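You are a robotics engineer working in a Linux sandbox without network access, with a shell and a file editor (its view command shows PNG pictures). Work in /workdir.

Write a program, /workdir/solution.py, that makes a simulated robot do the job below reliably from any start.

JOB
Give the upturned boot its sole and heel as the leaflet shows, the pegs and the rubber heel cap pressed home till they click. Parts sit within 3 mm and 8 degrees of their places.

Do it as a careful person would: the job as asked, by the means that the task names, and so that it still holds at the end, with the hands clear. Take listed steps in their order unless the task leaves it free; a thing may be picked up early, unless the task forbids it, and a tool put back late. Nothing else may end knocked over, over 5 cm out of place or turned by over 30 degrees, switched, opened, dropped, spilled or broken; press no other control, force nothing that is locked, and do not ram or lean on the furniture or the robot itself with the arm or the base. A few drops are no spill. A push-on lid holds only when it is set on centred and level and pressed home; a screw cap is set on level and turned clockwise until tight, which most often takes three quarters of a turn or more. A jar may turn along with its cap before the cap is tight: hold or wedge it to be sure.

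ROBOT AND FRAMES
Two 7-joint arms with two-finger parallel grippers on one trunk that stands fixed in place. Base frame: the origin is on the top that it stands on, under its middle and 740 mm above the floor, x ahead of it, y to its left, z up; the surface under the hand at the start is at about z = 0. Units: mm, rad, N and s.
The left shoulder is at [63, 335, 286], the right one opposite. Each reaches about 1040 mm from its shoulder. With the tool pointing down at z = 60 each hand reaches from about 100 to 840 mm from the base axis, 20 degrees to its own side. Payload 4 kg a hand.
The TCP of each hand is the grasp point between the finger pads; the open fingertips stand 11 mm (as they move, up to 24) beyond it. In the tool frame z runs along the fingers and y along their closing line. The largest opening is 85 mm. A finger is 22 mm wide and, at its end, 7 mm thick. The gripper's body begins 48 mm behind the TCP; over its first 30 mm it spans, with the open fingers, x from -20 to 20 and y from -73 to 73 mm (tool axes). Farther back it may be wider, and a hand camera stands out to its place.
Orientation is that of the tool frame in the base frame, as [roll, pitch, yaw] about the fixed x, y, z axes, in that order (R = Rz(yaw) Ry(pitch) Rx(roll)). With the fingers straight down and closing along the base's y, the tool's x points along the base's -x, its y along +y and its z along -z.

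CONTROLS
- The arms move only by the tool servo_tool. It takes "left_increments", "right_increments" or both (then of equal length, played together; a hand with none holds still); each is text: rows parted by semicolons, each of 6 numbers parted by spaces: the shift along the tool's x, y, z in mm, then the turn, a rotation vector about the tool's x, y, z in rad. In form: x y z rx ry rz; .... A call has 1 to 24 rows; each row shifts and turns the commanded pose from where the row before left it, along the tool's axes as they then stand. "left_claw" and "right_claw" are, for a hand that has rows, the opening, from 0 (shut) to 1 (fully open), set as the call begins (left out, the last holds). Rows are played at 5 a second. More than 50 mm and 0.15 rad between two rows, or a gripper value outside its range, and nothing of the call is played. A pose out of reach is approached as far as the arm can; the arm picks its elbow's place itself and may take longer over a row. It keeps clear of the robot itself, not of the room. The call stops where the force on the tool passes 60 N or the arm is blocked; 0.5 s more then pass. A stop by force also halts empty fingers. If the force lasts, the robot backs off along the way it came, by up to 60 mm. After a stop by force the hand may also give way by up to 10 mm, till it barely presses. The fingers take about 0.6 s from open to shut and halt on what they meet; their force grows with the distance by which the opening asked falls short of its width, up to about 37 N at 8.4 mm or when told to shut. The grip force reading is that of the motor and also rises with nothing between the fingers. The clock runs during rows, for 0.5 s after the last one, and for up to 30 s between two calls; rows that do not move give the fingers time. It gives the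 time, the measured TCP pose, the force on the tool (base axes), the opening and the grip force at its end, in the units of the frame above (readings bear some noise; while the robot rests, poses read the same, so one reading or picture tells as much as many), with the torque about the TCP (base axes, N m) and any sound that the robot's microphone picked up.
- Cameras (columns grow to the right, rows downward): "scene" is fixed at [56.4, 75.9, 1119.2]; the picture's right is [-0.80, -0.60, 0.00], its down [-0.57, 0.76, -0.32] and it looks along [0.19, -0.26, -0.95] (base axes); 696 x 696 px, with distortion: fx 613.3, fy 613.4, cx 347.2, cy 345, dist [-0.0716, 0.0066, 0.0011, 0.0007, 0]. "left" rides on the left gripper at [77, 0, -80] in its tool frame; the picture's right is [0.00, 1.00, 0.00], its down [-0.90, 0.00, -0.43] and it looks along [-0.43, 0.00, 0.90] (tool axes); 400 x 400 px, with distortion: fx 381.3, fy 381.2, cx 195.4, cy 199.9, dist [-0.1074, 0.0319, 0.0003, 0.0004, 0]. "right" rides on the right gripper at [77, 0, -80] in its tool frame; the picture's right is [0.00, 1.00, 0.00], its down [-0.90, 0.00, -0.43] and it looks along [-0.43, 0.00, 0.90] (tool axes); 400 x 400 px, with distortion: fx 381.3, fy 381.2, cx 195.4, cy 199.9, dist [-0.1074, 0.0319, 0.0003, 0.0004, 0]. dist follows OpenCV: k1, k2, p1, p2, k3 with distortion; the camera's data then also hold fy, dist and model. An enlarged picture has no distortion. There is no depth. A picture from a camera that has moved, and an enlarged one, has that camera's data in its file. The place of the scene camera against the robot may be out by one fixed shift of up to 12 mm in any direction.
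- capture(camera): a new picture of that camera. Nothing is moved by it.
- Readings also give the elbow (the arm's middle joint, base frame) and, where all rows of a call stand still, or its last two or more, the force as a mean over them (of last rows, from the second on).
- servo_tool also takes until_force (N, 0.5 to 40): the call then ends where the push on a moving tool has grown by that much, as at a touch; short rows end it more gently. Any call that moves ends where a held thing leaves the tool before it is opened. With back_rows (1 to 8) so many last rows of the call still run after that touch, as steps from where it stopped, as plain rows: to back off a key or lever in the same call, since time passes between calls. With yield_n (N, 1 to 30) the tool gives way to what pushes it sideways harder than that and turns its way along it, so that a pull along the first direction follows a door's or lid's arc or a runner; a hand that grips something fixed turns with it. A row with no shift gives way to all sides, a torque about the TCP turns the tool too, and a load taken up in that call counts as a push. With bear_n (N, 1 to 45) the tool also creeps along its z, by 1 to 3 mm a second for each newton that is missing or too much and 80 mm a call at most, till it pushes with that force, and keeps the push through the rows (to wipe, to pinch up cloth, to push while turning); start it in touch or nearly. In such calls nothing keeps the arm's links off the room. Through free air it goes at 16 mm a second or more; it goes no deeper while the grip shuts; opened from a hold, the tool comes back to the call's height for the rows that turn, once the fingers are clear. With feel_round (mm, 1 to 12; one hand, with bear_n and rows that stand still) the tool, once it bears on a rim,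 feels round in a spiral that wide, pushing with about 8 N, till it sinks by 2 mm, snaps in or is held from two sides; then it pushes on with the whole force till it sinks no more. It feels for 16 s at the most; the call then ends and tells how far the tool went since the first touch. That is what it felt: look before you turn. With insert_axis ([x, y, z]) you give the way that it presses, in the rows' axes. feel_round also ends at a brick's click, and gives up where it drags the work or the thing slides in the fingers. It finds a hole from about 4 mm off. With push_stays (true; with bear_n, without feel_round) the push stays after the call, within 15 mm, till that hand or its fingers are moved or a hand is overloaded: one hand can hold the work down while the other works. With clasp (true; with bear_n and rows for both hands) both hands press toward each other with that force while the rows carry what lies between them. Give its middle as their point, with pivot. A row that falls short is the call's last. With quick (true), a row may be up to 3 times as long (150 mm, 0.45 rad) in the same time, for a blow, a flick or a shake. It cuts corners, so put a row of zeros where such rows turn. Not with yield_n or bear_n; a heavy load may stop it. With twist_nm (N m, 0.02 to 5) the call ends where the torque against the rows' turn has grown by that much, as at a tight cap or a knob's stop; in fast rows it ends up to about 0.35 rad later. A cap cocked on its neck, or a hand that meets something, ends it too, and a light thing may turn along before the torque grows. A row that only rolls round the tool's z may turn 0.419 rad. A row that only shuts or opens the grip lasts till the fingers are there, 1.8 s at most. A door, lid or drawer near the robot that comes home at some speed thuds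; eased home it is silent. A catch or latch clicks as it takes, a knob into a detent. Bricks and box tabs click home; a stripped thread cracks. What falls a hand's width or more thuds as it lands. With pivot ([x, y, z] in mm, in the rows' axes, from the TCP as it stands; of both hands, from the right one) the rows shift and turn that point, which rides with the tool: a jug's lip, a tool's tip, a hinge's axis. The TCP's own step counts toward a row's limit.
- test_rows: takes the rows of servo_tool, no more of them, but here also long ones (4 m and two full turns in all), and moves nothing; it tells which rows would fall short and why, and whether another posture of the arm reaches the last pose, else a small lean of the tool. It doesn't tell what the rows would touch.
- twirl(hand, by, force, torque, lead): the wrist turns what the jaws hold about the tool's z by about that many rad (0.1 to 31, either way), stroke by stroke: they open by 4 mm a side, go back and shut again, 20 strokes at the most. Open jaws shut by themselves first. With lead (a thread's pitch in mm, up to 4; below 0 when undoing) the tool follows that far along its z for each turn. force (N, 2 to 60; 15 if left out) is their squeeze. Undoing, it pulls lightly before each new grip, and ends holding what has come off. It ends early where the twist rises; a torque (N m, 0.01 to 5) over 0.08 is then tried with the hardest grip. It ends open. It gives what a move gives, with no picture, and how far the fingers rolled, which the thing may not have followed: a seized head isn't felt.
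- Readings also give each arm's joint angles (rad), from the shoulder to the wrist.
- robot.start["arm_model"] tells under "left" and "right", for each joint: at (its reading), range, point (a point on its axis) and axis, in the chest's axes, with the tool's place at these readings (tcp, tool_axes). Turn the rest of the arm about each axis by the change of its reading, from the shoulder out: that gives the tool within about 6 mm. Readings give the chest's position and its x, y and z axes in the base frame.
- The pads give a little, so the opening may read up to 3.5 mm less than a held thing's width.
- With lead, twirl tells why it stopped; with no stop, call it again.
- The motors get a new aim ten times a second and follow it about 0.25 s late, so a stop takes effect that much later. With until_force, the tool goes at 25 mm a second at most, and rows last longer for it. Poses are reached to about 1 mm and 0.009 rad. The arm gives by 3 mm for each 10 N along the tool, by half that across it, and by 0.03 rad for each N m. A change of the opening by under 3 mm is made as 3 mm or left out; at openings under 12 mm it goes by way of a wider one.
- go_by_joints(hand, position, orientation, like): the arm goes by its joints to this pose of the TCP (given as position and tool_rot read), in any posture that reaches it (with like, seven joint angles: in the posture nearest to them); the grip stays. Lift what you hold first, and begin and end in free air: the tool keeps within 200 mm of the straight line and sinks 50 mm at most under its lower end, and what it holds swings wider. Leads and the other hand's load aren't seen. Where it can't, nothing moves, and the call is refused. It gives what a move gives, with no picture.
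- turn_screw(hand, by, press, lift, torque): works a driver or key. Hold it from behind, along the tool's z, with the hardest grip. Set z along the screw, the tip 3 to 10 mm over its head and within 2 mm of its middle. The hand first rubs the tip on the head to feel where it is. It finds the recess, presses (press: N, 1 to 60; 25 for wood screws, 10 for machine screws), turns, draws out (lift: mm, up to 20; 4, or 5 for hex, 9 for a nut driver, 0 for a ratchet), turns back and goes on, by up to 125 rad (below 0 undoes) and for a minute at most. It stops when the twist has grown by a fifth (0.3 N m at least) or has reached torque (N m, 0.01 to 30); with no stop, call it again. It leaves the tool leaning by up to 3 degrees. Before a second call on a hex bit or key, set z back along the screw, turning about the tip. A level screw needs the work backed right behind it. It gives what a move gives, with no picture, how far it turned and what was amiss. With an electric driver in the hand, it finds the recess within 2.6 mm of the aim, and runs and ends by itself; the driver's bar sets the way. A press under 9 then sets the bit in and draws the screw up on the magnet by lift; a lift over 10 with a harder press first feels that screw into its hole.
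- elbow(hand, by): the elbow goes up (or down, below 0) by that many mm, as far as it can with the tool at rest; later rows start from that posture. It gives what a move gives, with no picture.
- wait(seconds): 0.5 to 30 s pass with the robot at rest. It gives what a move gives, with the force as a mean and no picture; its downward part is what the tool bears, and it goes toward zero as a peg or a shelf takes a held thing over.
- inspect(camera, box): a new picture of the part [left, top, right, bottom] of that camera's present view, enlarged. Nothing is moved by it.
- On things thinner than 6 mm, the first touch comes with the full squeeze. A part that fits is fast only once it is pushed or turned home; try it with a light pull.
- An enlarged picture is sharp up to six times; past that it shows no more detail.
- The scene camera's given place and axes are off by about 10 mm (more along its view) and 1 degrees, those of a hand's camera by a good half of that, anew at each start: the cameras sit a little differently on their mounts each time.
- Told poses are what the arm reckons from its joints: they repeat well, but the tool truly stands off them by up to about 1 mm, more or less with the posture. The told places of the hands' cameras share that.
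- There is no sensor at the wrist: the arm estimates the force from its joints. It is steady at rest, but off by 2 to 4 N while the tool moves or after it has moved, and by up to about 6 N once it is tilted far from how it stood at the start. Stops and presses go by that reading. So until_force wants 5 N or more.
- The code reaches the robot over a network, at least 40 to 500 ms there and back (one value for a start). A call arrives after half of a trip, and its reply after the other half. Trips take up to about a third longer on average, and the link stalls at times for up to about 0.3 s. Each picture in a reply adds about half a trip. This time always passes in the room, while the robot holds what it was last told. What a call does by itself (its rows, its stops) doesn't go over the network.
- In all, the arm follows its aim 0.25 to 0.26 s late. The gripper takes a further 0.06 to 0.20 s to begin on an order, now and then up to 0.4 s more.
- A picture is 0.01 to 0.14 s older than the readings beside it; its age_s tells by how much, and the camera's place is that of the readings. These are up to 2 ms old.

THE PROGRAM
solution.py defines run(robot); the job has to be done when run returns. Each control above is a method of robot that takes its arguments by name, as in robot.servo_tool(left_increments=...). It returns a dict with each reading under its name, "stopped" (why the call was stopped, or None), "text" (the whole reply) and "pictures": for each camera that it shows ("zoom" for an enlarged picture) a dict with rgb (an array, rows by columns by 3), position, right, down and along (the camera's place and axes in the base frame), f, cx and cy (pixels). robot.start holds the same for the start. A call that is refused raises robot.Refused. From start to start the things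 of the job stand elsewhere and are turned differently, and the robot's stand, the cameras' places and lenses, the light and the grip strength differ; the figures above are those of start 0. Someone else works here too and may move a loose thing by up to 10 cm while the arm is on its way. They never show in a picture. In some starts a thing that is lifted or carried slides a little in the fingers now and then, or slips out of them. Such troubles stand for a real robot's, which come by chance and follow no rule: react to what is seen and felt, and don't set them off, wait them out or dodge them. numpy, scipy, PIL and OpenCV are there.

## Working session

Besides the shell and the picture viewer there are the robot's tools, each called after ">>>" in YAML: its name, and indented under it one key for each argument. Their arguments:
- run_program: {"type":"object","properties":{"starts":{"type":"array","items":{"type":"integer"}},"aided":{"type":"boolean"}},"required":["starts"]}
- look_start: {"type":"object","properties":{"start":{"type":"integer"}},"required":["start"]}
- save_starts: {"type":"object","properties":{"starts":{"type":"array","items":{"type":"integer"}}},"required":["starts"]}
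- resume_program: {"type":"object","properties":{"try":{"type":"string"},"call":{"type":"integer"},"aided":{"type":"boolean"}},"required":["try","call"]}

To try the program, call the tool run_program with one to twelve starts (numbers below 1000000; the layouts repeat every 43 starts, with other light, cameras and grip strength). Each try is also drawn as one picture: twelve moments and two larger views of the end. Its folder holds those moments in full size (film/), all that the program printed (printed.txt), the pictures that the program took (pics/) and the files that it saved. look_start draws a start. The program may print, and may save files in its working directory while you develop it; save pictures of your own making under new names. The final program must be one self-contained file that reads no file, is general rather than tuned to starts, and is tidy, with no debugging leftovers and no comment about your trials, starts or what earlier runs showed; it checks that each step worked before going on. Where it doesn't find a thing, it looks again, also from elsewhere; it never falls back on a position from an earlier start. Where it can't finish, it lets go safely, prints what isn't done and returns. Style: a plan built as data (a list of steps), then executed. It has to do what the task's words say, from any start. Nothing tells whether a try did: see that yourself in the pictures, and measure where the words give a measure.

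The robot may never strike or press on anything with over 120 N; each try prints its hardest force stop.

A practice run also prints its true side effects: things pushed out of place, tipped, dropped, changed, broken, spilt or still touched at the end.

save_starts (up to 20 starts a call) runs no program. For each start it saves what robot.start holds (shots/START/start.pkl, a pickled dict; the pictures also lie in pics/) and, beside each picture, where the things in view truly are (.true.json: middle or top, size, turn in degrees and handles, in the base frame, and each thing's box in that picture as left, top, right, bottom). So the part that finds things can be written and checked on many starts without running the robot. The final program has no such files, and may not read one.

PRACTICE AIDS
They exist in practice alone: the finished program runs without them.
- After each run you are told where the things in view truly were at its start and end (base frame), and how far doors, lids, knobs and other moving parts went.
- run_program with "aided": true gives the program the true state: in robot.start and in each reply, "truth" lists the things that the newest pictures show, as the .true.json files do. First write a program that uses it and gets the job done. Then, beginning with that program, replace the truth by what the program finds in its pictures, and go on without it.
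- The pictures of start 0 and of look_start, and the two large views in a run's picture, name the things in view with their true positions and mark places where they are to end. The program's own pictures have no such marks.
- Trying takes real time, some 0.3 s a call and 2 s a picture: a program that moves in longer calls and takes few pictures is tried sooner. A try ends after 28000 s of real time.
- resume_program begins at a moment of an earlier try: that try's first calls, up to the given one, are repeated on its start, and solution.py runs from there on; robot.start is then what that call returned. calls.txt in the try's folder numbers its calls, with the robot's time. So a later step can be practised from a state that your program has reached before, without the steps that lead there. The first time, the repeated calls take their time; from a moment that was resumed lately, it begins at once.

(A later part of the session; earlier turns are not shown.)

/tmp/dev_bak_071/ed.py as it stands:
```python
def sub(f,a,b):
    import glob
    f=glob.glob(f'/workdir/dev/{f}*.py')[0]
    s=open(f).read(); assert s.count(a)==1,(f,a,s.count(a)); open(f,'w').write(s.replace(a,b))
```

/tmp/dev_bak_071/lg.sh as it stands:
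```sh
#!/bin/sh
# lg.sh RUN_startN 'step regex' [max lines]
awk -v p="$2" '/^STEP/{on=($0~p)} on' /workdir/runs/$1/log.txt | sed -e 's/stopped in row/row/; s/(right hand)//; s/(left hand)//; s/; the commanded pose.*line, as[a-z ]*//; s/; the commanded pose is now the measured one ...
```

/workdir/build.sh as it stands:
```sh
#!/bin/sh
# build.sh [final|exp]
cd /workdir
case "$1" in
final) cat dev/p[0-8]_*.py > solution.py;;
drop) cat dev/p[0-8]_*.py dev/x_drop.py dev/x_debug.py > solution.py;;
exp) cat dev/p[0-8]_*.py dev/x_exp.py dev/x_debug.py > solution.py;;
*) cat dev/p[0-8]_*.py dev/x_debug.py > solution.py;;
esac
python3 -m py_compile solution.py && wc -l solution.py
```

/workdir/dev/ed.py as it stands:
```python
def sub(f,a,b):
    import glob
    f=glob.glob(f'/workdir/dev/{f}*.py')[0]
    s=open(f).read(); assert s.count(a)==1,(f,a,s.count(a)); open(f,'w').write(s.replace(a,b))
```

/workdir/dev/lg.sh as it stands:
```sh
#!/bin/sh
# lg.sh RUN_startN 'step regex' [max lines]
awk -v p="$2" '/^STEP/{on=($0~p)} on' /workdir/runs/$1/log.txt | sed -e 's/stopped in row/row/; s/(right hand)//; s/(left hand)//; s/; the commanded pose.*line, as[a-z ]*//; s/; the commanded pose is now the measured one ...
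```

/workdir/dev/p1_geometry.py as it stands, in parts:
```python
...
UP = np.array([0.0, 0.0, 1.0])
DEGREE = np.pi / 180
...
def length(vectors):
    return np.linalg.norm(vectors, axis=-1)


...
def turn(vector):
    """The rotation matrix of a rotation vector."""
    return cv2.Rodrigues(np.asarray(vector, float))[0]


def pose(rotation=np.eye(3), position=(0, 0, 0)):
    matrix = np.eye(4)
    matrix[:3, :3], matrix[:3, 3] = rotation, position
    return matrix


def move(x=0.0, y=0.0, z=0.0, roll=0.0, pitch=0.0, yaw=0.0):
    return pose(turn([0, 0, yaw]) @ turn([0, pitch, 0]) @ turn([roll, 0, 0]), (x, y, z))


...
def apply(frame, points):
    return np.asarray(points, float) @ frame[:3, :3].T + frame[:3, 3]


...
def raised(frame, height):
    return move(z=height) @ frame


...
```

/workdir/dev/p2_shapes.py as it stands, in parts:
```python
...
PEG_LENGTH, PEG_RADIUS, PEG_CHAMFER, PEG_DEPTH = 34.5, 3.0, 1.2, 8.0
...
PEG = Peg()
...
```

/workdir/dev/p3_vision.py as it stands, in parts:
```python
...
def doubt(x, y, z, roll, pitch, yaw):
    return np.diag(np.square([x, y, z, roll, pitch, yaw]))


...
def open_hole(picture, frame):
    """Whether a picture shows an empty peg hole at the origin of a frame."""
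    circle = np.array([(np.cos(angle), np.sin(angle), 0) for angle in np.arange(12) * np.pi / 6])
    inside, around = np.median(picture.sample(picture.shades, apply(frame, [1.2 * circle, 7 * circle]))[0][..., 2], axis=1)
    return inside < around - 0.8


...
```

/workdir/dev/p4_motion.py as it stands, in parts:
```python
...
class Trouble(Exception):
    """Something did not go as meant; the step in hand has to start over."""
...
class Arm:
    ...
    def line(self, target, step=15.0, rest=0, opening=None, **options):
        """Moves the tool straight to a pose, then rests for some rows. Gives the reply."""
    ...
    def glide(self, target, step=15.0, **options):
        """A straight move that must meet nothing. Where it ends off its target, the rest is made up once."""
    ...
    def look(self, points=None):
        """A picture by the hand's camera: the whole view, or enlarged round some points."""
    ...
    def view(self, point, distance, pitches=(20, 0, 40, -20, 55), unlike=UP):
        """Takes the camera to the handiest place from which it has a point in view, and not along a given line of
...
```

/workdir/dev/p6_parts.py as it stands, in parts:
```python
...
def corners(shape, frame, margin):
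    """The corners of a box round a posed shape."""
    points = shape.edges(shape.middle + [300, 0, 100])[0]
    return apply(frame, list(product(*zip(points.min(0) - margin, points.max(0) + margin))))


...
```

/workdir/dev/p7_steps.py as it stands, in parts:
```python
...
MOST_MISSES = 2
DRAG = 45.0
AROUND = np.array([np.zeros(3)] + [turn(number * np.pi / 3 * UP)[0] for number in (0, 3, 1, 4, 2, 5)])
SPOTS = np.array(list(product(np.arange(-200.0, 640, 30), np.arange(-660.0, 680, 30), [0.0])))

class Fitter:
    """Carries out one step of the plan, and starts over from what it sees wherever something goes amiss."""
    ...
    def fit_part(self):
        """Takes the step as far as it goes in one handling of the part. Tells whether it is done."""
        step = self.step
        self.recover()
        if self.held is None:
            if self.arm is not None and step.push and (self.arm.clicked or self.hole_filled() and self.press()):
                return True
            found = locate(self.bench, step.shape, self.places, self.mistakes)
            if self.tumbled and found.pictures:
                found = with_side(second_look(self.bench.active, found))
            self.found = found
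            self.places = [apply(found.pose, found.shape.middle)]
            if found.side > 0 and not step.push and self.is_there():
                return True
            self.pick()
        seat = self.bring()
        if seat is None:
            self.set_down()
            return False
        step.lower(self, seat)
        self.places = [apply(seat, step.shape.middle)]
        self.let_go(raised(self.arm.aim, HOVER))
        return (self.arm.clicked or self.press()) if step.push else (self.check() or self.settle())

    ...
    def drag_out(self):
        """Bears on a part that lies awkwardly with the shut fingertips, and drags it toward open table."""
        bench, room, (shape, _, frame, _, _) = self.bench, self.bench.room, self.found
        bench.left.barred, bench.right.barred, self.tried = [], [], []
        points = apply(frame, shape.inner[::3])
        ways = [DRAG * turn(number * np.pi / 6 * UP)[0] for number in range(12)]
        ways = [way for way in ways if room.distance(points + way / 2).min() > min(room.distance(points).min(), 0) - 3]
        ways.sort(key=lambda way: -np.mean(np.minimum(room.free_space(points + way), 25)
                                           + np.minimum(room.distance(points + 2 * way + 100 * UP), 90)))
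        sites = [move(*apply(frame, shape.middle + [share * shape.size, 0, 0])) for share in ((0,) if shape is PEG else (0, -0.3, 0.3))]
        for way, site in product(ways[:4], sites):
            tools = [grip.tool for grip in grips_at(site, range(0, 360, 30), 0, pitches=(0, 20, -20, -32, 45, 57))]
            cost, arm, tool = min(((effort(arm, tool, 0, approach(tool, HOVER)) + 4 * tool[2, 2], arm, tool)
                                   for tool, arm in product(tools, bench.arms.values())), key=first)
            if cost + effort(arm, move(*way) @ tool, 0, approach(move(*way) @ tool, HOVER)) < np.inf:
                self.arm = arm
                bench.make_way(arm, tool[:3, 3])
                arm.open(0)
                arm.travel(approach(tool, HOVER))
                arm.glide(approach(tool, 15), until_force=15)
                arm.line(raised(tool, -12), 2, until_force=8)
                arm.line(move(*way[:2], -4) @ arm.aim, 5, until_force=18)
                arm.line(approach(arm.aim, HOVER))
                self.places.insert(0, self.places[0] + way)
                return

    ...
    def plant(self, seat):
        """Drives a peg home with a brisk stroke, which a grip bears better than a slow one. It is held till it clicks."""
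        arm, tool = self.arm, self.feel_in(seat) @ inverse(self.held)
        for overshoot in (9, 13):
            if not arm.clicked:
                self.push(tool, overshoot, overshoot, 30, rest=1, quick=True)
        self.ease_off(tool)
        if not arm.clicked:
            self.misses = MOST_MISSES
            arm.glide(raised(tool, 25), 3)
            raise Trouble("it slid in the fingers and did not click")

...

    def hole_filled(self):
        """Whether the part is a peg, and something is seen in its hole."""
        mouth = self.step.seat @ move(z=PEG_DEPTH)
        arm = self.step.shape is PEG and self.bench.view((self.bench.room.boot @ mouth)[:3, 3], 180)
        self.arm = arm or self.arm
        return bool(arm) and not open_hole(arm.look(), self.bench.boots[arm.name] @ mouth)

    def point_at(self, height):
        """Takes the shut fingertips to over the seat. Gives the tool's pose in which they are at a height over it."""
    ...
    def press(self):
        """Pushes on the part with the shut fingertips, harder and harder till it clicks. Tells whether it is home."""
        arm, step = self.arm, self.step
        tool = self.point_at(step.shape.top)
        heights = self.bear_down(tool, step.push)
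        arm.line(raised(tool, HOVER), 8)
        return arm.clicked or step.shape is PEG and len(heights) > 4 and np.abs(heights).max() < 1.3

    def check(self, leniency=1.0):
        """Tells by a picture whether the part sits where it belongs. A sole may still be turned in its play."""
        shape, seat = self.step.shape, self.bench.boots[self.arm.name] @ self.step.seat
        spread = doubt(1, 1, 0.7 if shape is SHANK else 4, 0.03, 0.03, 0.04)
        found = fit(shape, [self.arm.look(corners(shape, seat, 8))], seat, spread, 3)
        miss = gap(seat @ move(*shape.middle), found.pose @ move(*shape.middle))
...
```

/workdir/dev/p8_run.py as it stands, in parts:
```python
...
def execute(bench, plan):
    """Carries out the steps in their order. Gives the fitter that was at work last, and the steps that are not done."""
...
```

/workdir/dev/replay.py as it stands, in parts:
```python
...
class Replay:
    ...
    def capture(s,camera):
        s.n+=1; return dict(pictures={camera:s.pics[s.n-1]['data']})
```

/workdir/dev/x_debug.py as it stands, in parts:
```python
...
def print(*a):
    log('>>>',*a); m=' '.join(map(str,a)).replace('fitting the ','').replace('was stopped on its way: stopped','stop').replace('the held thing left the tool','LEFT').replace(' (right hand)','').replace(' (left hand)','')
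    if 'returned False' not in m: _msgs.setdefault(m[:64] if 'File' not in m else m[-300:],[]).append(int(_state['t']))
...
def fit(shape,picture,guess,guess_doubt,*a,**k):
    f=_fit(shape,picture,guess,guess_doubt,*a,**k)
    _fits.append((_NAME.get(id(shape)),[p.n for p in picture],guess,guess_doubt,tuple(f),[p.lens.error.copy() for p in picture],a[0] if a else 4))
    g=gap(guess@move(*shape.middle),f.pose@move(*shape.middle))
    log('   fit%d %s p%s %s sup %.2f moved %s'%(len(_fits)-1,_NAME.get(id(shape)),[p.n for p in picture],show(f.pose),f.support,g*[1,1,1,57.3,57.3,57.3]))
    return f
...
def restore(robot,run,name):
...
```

```bash
cd /workdir; sed -n 95,291p dev/p3_vision.py
```

```text
    def behind_bodies(self, points):
        """Which points of a grid lie low down and behind the boot or the robot's stand."""
        return (self.sample(self.depth, points)[0] < length(points - self.camera[:3, 3]) - 30) & (points[..., 2] < 100)

    def sample(self, image, points):
        """The values of an image of this picture at a grid of points, and which of the points are in the frame."""
        pixels = self.project(points)
        inside = np.all((pixels >= 0) & (pixels <= np.array(image.shape[1::-1]) - 1), axis=-1)
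        values = cv2.remap(image, pixels.reshape(len(points), -1, 2), None, cv2.INTER_LINEAR)
        return values.reshape(points.shape[:-1] + image.shape[2:]), inside

    def table(self):
        """Which pixels show the table."""
        return (length(self.shades[..., :2] - self.lens.table_hue) < 0.06) & (self.clear > 0.9)

    def likeness(self, colour):
        """How well each pixel matches a colour, from 0 to 1. A shiny one also counts by standing out from its ground."""
        misfit = hue_misfit = (length(self.shades[..., :2] - self.lens.table_hue - colour[:2]) / colour.hue_spread) ** 2
        table = self.table()
        if table.mean() > 0.04:
            light = self.shades[..., 2] - np.median(self.shades[..., 2][table])
            misfit = hue_misfit + ((light - colour.light) / colour.light_spread) ** 2
        glare = (self.rgb.min(-1) > 225) & (colour.light > 0.35)
        match = np.maximum(1 / (1 + (misfit / 2) ** 2), 0.8 * glare)
        if colour.shiny:
            change = self.shades - shades(np.float32(cv2.medianBlur(np.uint8(self.rgb), 61)))
            contrast = (length(change[..., :2]) / 0.05) ** 2 + (np.maximum(change[..., 2], 0) / 0.1) ** 2
            match = (match + np.maximum(1 / (1 + (hue_misfit / 3.3) ** 2), glare) * contrast / (1 + contrast)) / 2
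        return np.float32(match * self.clear)

    def rays(self, pixels):
        matrix = np.array([[self.focal[0], 0, self.centre[0]], [0, self.focal[1], self.centre[1]], [0, 0, 1]])
        flat = cv2.undistortPoints(np.float64(pixels).reshape(-1, 1, 2), matrix, self.distortion).reshape(-1, 2)
        return unit(np.c_[flat, np.ones(len(flat))]) @ self.camera[:3, :3].T

    def ground(self, mask, height=0.0):
        """Where the rays of the marked pixels meet a level plane; those that run nearly level are left out."""
        rays, eye = self.rays(np.argwhere(mask)[:, ::-1]) if mask.any() else np.empty((0, 3)), self.camera[:3, 3]
        rays = rays[rays[:, 2] < -0.3]
        return eye + rays * ((height - eye[2]) / rays[:, 2:])

    def trace(self, shape, frame, reach, keep):
        """Looks across each edge of a posed shape for where the shape's own colour ends.

        Gives the edge points and their directions across the view, how far out the edge was found, how far out the
        foot of its wall would show, how distinct it is, and the size of a pixel.
        """
        eye = apply(inverse(frame), self.camera[:3, 3])
        points, tangents, outward, walls = shape.edges(eye)
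        across = unit(np.cross(tangents, points - eye))
        across *= np.sign(np.sum(across * outward, axis=1))[:, None]
        foot = np.maximum(-walls * across[:, 2], 0)
        pixel = length(shape.middle - eye) / self.focal[0]
        step = max(pixel / 2, reach / 16)
        offsets = np.arange(-reach - 7 * step, reach + foot.max() + 7 * step, step)
        lines = points[:, None] + offsets[:, None] * across[:, None]
        strips = lines[:, :, None] + np.linspace(-1, 1, 5)[:, None] * max(pixel, 0.6) * tangents[:, None, None]
        colours, inside = self.sample(self.rgb, apply(frame, strips))
        profile = colours.mean(2)

        def in_view(spots):
            places = apply(frame, spots)
            return keep(spots) & ~self.behind_fingers(places) & ~self.behind_bodies(places[:, None])[:, 0]

        own, shown = self.sample(self.rgb, apply(frame, shape.inner)[:, None])
        shown = shown[:, 0] & in_view(shape.inner)
        seen = inside.all((1, 2)) & in_view(points) & in_view(points + (0.4 + pixel) * across) & (shown.sum() > 3)
        if not seen.any():
            return np.empty((0, 10))
        change = np.log(profile + 10) - np.log(np.median(own[shown, 0], axis=0) + 10)
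        light = change.mean(-1, keepdims=True)
        change = (change - light) / 0.11 + light / shape.shading
        rise = length(gaussian_filter1d(change, 2.0, axis=1, order=1, mode="nearest"))
        rise = rise / np.hypot(1, rise / 0.25) / (1 + np.sum(np.roll(change, 5, axis=1) ** 2, axis=-1))
        astray = offsets - np.clip(offsets, 0, foot[:, None])
        peak = (rise * np.exp(-(astray / (reach + step)) ** 2))[:, 5:-7].argmax(1) + 5
        rows = np.arange(len(points))
        distinct = np.clip(rise[rows, peak] / 0.04, 0, 1)
        slope = length(gaussian_filter1d(profile, 2.0, axis=1, order=1, mode="nearest"))
        for _ in range(4):
            peak = peak - 1 + slope[rows[:, None], peak[:, None] + [-1, 0, 1]].argmax(1)
        before, top, after = slope[rows[:, None], peak[:, None] + [-1, 0, 1]].T
        found = offsets[peak] + step * np.clip((after - before) / np.maximum(4 * top - 2 * (before + after), 1e-6), -1, 1)
        return np.c_[points, across, found, foot, distinct, np.full(len(points), pixel)][seen]


def everywhere(points):
    return np.ones(points.shape[:-1], bool)


def doubt(x, y, z, roll, pitch, yaw):
    return np.diag(np.square([x, y, z, roll, pitch, yaw]))


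def doubt_at(frame, spread):
    """A covariance of shift and turn as it shows in another frame of the same rigid body."""
    rotation, position = frame[:3, :3].T, frame[:3, 3]
    change = np.block([[rotation, rotation @ np.cross(position, np.eye(3))], [np.zeros((3, 3)), rotation]])
    return change @ spread @ change.T


def fit(shape, pictures, guess, guess_doubt, reach=4.0, keep=everywhere):
    """The pose near a guess that lays a shape's edges on those in some pictures. keep picks the points that can show.

    The last picture counts as exact. The others may be shifted against it by what an arm errs, and the shape may show
    a little fatter or thinner than it is. The support is that of the picture which agrees least.
    """
    about, frame, earlier = move(*shape.middle), guess, pictures[:-1]
    slack = [0.12] + [0.4 if picture.lens is pictures[-1].lens else 1.5 for picture in earlier for _ in range(3)]
    prior = block_diag(np.linalg.inv(guess_doubt), np.diag(1 / np.square(slack)))
    step = np.zeros(len(prior))
    for round_ in range(9):
        span = max(reach * 0.68 ** round_, max(slack) + 0.4)
        traces = [picture.trace(shape, frame, span, keep) for picture in pictures]
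        if min(map(len, traces)) < 6:
            return Fit(guess, guess_doubt, 0.0, np.inf)
        edges, source = np.vstack(traces), np.repeat(np.arange(len(traces)), [len(trace) for trace in traces])
        points, across, (found, foot, distinct, pixel) = edges[:, :3], edges[:, 3:6], edges[:, 6:].T
        slopes = np.column_stack([across, np.cross(points - shape.middle, across), np.ones(len(edges))]
                                 + [across * (source == index)[:, None] for index in range(len(earlier))])
        noise = 0.08 + 0.25 * pixel
        trust = np.minimum(1, 30 / np.bincount(source)[source]) * distinct / noise ** 2
        drift = np.r_[gap(guess @ about, frame @ about), np.zeros(len(slack))]
        step[:6] = 0
        for scale in span * np.array([0.8, 0.5, 0.3, 0.3]):
            miss = found - slopes @ step
            miss -= np.clip(miss, 0, foot) if round_ < 2 else foot * (miss > foot / 2)
            weights = trust / (1 + (miss / np.maximum(scale, 1.5 * noise)) ** 2) ** 2
            firmness = slopes.T @ (weights[:, None] * slopes) + prior
            step += np.linalg.solve(firmness, slopes.T @ (weights * miss) - prior @ (drift + step))
        frame = frame @ about @ nudge(step[:6]) @ inverse(about)
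    agrees = (np.abs(miss) < 3 * noise) & (distinct > 0.5)
    return Fit(frame, np.linalg.inv(firmness)[:6, :6], np.min(np.bincount(source, agrees) / np.bincount(source)),
               np.minimum(np.abs(miss), 0.4)[source == len(earlier)].mean())


def relief(picture, frame, half_length, half_width):
    """How uneven the brightness is across a strip round the origin of a frame."""
    across = np.linspace(-1, 1, 60)
    strip = [[(x, y * half_width, 0) for x in np.linspace(-half_length, half_length, 30)] for y in across]
    profile = picture.sample(picture.shades, apply(frame, strip))[0][..., 2].mean(1)
    return np.std(profile - np.polyval(np.polyfit(across, profile, 2), across))


def open_hole(picture, frame):
    """Whether a picture shows an empty peg hole at the origin of a frame."""
    circle = np.array([(np.cos(angle), np.sin(angle), 0) for angle in np.arange(12) * np.pi / 6])
    inside, around = np.median(picture.sample(picture.shades, apply(frame, [1.2 * circle, 7 * circle]))[0][..., 2], axis=1)
    return inside < around - 0.8


def spot(shape, picture, height, near=None, radius=0.0, count=3):
    """The best places for a level shape whose top is at a height, by colour: anywhere in the picture, or near a point."""
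    cell = max(0.8, shape.size / 100)
    margin = shape.size / 2 + 12
    likeness = picture.likeness(shape.colour)
    if near is None:
        extent = picture.ground(cv2.blur(likeness, (3, 3)) > 0.4, height)[:, :2]
        if len(extent) < 8:
            return []
        low, high = np.maximum(extent.min(0), -700) - margin, np.minimum(extent.max(0), 850) + margin
    else:
        low, high = near[:2] - radius - margin, near[:2] + radius + margin
    if np.any(high - low < 2 * margin):
        return []
    x, y = np.meshgrid(np.arange(low[0], high[0] + cell, cell), np.arange(low[1], high[1] + cell, cell))
    plane = np.stack([x, y, np.full_like(x, height)], axis=-1)
    view, inside = picture.sample(likeness, plane)
    view *= inside & ~picture.behind_bodies(plane)
    half = int(margin / cell)
    best, best_yaw = -1.0, 0.0
    for yaw in np.arange(0, 360, 6) * DEGREE:
        score = cv2.matchTemplate(view, stencil(shape, yaw, cell, half), cv2.TM_CCORR)
        best, best_yaw = np.maximum(score, best), np.where(score > best, yaw, best_yaw)
    hints = []
    for _ in range(count):
        _, score, _, (column, row) = cv2.minMaxLoc(best)
        place = move(*plane[row + half, column + half], yaw=best_yaw[row, column]) @ move(*-shape.middle)
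        hints.append(Hint(score, place))
        cv2.circle(best, (column, row), int(0.5 * shape.size / cell), -1, -1)
    return [hint for hint in hints if hint.score > 0.15]


def stencil(shape, yaw, cell, half):
    """Weights that add up the likeness inside a turned shape and take off that around it and in its holes."""
    def filled(loops):
        mask = np.zeros((2 * half + 1, 2 * half + 1), np.uint8)
        for loop in loops:
            corners = (loop - shape.middle[:2]) @ turn(yaw * UP)[:2, :2].T / cell + half
            cv2.fillPoly(mask, [np.int32(np.round(corners * 16))], 1, shift=4)
        return mask > 0

    body, holes = filled([shape.outline]), filled(shape.holes)
    outside = cv2.distanceTransform(np.uint8(~body), cv2.DIST_L2, 3) * cell
    ring, body = (outside > 2) & (outside < 9), body & ~holes
    return np.float32(body / body.sum() - 1.6 * ring / ring.sum() - 0.12 * holes / max(holes.sum(), 1))
```

```bash
cd /workdir/dev; cat > /tmp/e1.py <<'EOF'
from ed import *
sub('p7', """(self.arm.clicked or self.hole_filled() and self.press())""", """(self.arm.clicked or step.shape is PEG and self.press())""")
sub('p7', '''        """Drives a peg home with a brisk stroke, which a grip bears better than a slow one. It is held till it clicks."""
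''', '''        """Drives a peg in with a brisk stroke, which a grip bears better than a slow one."""
''')
sub('p7', """        if not arm.clicked:
            self.misses = MOST_MISSES
            arm.glide(raised(tool, 25), 3)
            raise Trouble("it slid in the fingers and did not click")
""", """        if not arm.clicked and abs(self.held[2, 2]) < 0.9:
            self.misses = MOST_MISSES
            arm.glide(raised(tool, 25), 3)
            raise Trouble("it turned in the fingers and did not click")
""")
sub('p7', '''    def hole_filled(self):
        """Whether the part is a peg, and something is seen in its hole."""
        mouth = self.step.seat @ move(z=PEG_DEPTH)
        arm = self.step.shape is PEG and self.bench.view((self.bench.room.boot @ mouth)[:3, 3], 180)
        self.arm = arm or self.arm
        return bool(arm) and not open_hole(arm.look(), self.bench.boots[arm.name] @ mouth)
''', '''    def lean(self):
        """How far the top of a peg that stands loose in its hole is from its place, or None where the hole is empty."""
        arm = self.bench.view(apply(self.bench.room.boot @ self.step.seat, PEG.middle), 150)
        if arm is None:
            return None
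        self.arm, seat = arm, self.bench.boots[arm.name] @ self.step.seat
        picture, mouth = arm.look(corners(PEG, seat, 14)), seat @ move(z=PEG_DEPTH)
        if open_hole(picture, mouth):
            return None
        fits = [fit(PEG, [picture], mouth @ pose(turn(LOOSE_LEAN * way)) @ move(z=-LOOSE_DEPTH),
                    doubt(0.4, 0.4, 0.5, 0.08, 0.08, 0.01), 4, lambda points: points[..., 2] > PEG_DEPTH) for way in AROUND]
        best = max(fits, key=lambda found: found.support - found.misfit)
        return (apply(best.pose, PEG_LENGTH * UP) - apply(seat, PEG_LENGTH * UP)) * (best.support > 0.6)
''')
sub('p7', '''        """Pushes on the part with the shut fingertips, harder and harder till it clicks. Tells whether it is home."""
        arm, step = self.arm, self.step
        tool = self.point_at(step.shape.top)
''', '''        """Pushes on the part with the shut fingertips, harder and harder till it clicks. Tells whether it is home.

        A peg that leans is first drawn upright by its top.
        """
        lean = self.lean() if self.step.shape is PEG else np.zeros(3)
        if lean is None:
            return False
        arm, step, tool = self.arm, self.step, self.point_at(self.step.shape.top)
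        if length(lean[:2]) > 2.5:
            for shift, stride in ((lean + 5 * UP, 5), (lean - 2 * UP, 1.2), ((lean[2] - 1.5) * UP, 1.2)):
                arm.line(move(*shift) @ tool, stride)
''')
sub('p7', '''DRAG = 45.0
''', '''DRAG = 45.0
LOOSE_DEPTH, LOOSE_LEAN = 3.4, 15 * DEGREE      # of a peg that stands in its hole and has not clicked
''')
EOF
PYTHONPATH=.:$PYTHONPATH python3 /tmp/e1.py; cd ..; cat > dev/x_exp.py <<'EOF'


def experiment(robot):
    b,plan=restore(robot,'083_start146','peg 1')
    def truth(arm,seat):
        r=robot.capture(camera=arm.name); t=r.get('truth'); t=t['things'] if isinstance(t,dict) else t
        return ' '.join('%s t%s'%((np.array(x['centre'])-seat[:3,3]).round(1),x['tilt']) for x in t if x['name']=='beech peg' and length(np.array(x['centre'])[:2]-seat[:2,3])<12)
    le=Fitter.lean
    def lean(self):
        r=le(self); _bi.print(self.step.name,self.arm.name,'lean',r,truth(self.arm,self.bench.boots[self.arm.name]@self.step.seat)); return r
    Fitter.lean=lean
    execute(b,plan[:3])
EOF
./build.sh exp
```

```text
2082 solution.py
```

>>> resume_program:
  try: "083_start146"
  call: 46
  aided: true

```text
start 146: the program ran to its end; ended at 274 s after 94 calls; force stops 0; side effects: none; picture: runs/088_start146/film.png
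truly, at the start (base frame, mm): leather midsole middle [174.0, 90.0, 5.0], turned -56.0 degrees; rubber outsole middle [292.0, 308.0, 12.0], turned 52.0 degrees; brown heel lift middle [465.0, -338.0, 19.0], turned -93.0 degrees; cream heel lift middle [473.0, -169.0, 19.0], turned -93.0 degrees; red heel lift middle [469.0, -254.0, 19.0], turned -93.0 degrees; steel shank middle [373.0, -165.0, 19.0], turned -93.0 degrees; cork filler middle [369.0, -250.0, 19.0], turned -93.0 degrees; rubber heel cap middle [365.0, -335.0, 21.0], turned -93.0 degrees; leaflet middle [641.0, 67.0, 133.0], turned -90.0 degrees; heel board middle [414.0, -252.0, 9.0], turned -93.0 degrees; peg block middle [242.0, -157.0, 8.0], turned -87.0 degrees
truly, at the end (base frame, mm): leather midsole middle [174.0, 90.0, 5.0], turned -56.0 degrees; rubber outsole middle [292.0, 308.0, 12.0], turned 52.0 degrees; brown heel lift middle [465.0, -338.0, 19.0], turned -93.0 degrees; cream heel lift middle [473.0, -169.0, 19.0], turned -93.0 degrees; red heel lift middle [469.0, -254.0, 19.0], turned -93.0 degrees; steel shank middle [373.0, -165.0, 19.0], turned -93.0 degrees; cork filler middle [369.0, -250.0, 19.0], turned -93.0 degrees; beech peg middle [304.0, 105.0, 152.0], turned -16.0 degrees; beech peg middle [329.0, 104.0, 152.0], turned -61.0 degrees; beech peg middle [317.0, 126.0, 152.0], turned -90.0 degrees; rubber heel cap middle [365.0, -335.0, 21.0], turned -93.0 degrees; sole board middle [411.0, 305.0, 14.0], turned -85.0 degrees; leaflet middle [641.0, 67.0, 133.0], turned -90.0 degrees; peg block middle [241.0, -157.0, 8.0], turned -87.0 degrees; heel board middle [414.0, -252.0, 9.0], turned -93.0 degrees
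peg 1 left lean [-6.21 -8.07  3.14] [-2.4 -3.7 21.2] t16
peg 2 left lean [-6.37  7.79  3.22] [-2.4  4.5 21.2] t17
peg 1: press @164 | peg 2: press @221
```

```bash
cd /workdir; dev/lg.sh 088_start146 'peg [12]' 120 170 | grep -A22 ">>> peg . *: press" | grep -v reach | cut -c1-150
```

```text
>>> peg 1: press
 fit5 PEG p[10] (304.85 103.54 139.45 | 0.79 4.59 -90.24) sup 0.71 moved [1.5 0.2 0.01 0.79 4.59 0.03]
 fit6 PEG p[10] (301.19 107.49 138.82 | 3.33 7.01 -89.17) sup 0.53 moved [ -1.69 -0.67 -0.08 -11.72 7.11 -0. ]
 fit7 PEG p[10] (305.05 102.42 139.10 | -10.51 -1.54 -89.98) sup 0.35 moved [ 0.77 0.22 -0.05 4.5 -1.58 -0.03]
 fit8 PEG p[10] (305.72 103.76 139.40 | 8.90 -11.39 -90.94) sup 0.22 moved [-0.41 0.46 -0.02 1.32 1.58 -0.01]
 fit9 PEG p[10] (309.82 103.60 139.18 | 5.80 15.54 -91.19) sup 0.35 moved [ 1.53 1.82 0.14 13.44 2.59 0.02]
 fit10 PEG p[10] (304.36 102.95 139.41 | -6.27 -12.78 -89.46) sup 0.16 moved [-0.02 -0.01 -0.02 1.35 0.17 -0. ]
 fit11 PEG p[10] (306.38 104.91 140.23 | 14.02 15.88 -88.85) sup 0.86 moved [ 0.26 -0.29 0.27 6.25 2.98 0. ]
 l line t176 #31 [304.4 103.7 207.7] err [-0.11 0.25 0.68 0.03 -0.11 -0.09] w0.0/19 F[-1. -1. -1.] {'opening': 0.0} 
 l line t178 #32 [298.2 95.6 201.8] err [ 0.29 0.51 0.53 0.03 -0.11 0.02] w0.0/18 F[-0. -1. -0.] 
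 l line t179 #33 [298.2 95.6 194.8] err [ 0.97 0.7 -1.67 -0.09 0.11 0.02] w0.0/18 F[-1. -2. 6.] 
 l line t182 #34 [304.4 103.7 195.3] err [-0.12 0.83 -2.17 -0.09 0.11 0.02] w0.0/19 F[-2. 0. 5.] 
 l line t183 #35 [304.4 103.7 192.7] err [ 0.96 0.9 -3.92 -0.09 0.29 0.02] w0.0/18 F[-2. 1. 10.] u20 
 l line t184 #36 [302.9 105.1 190.3] err [ 0.35 0.58 -2.72 0.03 0.11 -0.03] w0.0/19 F[ 0. -1. 7.] u20 heard: snap
 l line t186 #37 [304.4 103.7 238.7] err [-0.43 0.09 -0.12 -0.09 0. -0.09] w0.0/18 F[-2. 1. -0.] 
STEP peg 2 call 37
 l line t194 #40 [ 230.6 -143.6 177.9] err [0.05 0.34 0.11 0.17 0.23 0.1 ] w85.2/0 F[-1. 1. 2.] {'opening': 85.0} 
 fit12 PEG_BLOCK p[11] (240.91 -157.42 -0.29 | -0.01 0.06 92.66) sup 0.99 moved [ 0.98 0.2 -0.29 -0.01 0.06 2.66]
--
>>> peg 2: press
 l line t227 #63 [307. 122.7 197.5] err [ 0.05 0.34 0.21 0.19 -0.12 0.04] w85.2/0 F[ 0. 1. -1.] {'opening': 85.0} 
 fit19 PEG p[16] (330.19 101.39 139.73 | 6.57 -8.19 -90.77) sup 0.82 moved [-0.32 -0.17 0.06 6.53 -8.21 0. ]
 fit20 PEG p[16] (328.87 104.79 139.36 | 12.89 2.17 -89.76) sup 0.29 moved [-0.59 0.18 -0.05 -2.12 2.24 -0. ]
 fit21 PEG p[16] (326.60 103.92 139.86 | -17.85 -1.84 -89.75) sup 0.45 moved [-0.95 -0.15 0.08 -2.84 -1.92 0.01]
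 fit22 PEG p[16] (329.83 101.78 140.27 | 13.54 -16.08 -91.77) sup 0.94 moved [ 0.16 -0.67 0.29 5.75 -3.18 0. ]
 fit23 PEG p[16] (328.35 104.21 139.42 | -7.70 12.26 -91.07) sup 0.14 moved [-0.11 0.4 -0.01 -0.09 -0.7 0. ]
 fit24 PEG p[16] (327.71 101.48 140.05 | -4.34 -18.31 -88.85) sup 0.41 moved [-0.24 -1.34 0.11 3.44 -5.39 -0. ]
 fit25 PEG p[16] (327.65 104.46 139.35 | 4.84 11.19 -89.64) sup 0.27 moved [-0.67 -0.4 -0.05 -2.74 -1.77 -0.01]
 l line t232 #66 [328.4 103.5 207.7] err [-0.48 -0.17 0.28 -0.21 -0. 0.05] w0.0/17 F[-2. 0. -1.] {'opening': 0.0} 
 l line t233 #67 [322. 111.3 201.9] err [ 0.27 -0.1 -0.5 -0.21 0.11 0.05] w0.0/17 F[-1. 0. 1.] 
 l line t235 #68 [322. 111.3 194.9] err [-0.3 -0.24 -1.5 -0.09 -0. 0.05] w0.0/13 F[ 0. -0. 4.] 
 l line t237 #69 [328.4 103.5 195.4] err [ 0.08 -0.6 -2.1 -0.09 0.11 0.05] w0.0/13 F[-1. -0. 6.] 
 l line t238 #70 [328.4 103.5 192.7] err [ 1.28 -0.68 -4.42 -0.09 0.29 0.05] w0.0/13 F[-1. 0. 10.] u20 
 l line t239 #71 [326.7 105. 190.3] err [ 1.97 -0.31 -5.32 -0.09 0.4 0.05] w0.0/13 F[-3. 0. 11.] u20 
 l line t240 #72 [326.5 105.2 187.9] err [ 1.91 0.16 -4.52 -0.09 0.4 0.05] w0.0/13 F[-2. 1. 11.] u20 heard: snap
 l line t242 #73 [328.4 103.5 238.7] err [ 0.58 0.17 -0.52 -0.21 0.11 0.05] w0.0/18 F[-1. 0. -1.] 
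```

```bash
cd /workdir/dev; cat > /tmp/e1.py <<'EOF'
from ed import *
sub('p7', """AROUND = np.array([np.zeros(3)] + [turn(number * np.pi / 3 * UP)[0] for number in (0, 3, 1, 4, 2, 5)])
""", """COMPASS = np.array([turn(number * np.pi / 6 * UP)[0] for number in range(12)])
AROUND = np.vstack([np.zeros(3), COMPASS[[0, 6, 2, 8, 4, 10]]])
""")
sub('p7', """        ways = [DRAG * turn(number * np.pi / 6 * UP)[0] for number in range(12)]
        ways = [way for way in ways if""", """        ways = [way for way in DRAG * COMPASS if""")
sub('p7', """        fits = [fit(PEG, [picture], mouth @ pose(turn(LOOSE_LEAN * way)) @ move(z=-LOOSE_DEPTH),
                    doubt(0.4, 0.4, 0.5, 0.08, 0.08, 0.01), 4, lambda points: points[..., 2] > PEG_DEPTH) for way in AROUND]
""", """        leans = [mouth @ pose(turn(LOOSE_LEAN * way)) @ move(z=-LOOSE_DEPTH) for way in [np.zeros(3), *COMPASS]]
        fits = [fit(PEG, [picture], frame, doubt(0.3, 0.3, 0.5, 0.06, 0.06, 0.01), 4, lambda points: points[..., 2] > PEG_DEPTH)
                for frame in leans + [seat]]
""")
sub('p7', "3.4, 15 * DEGREE", "3.4, 17 * DEGREE")
EOF
PYTHONPATH=.:$PYTHONPATH python3 /tmp/e1.py; cd ..; ./build.sh
```

```text
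2071 solution.py
```

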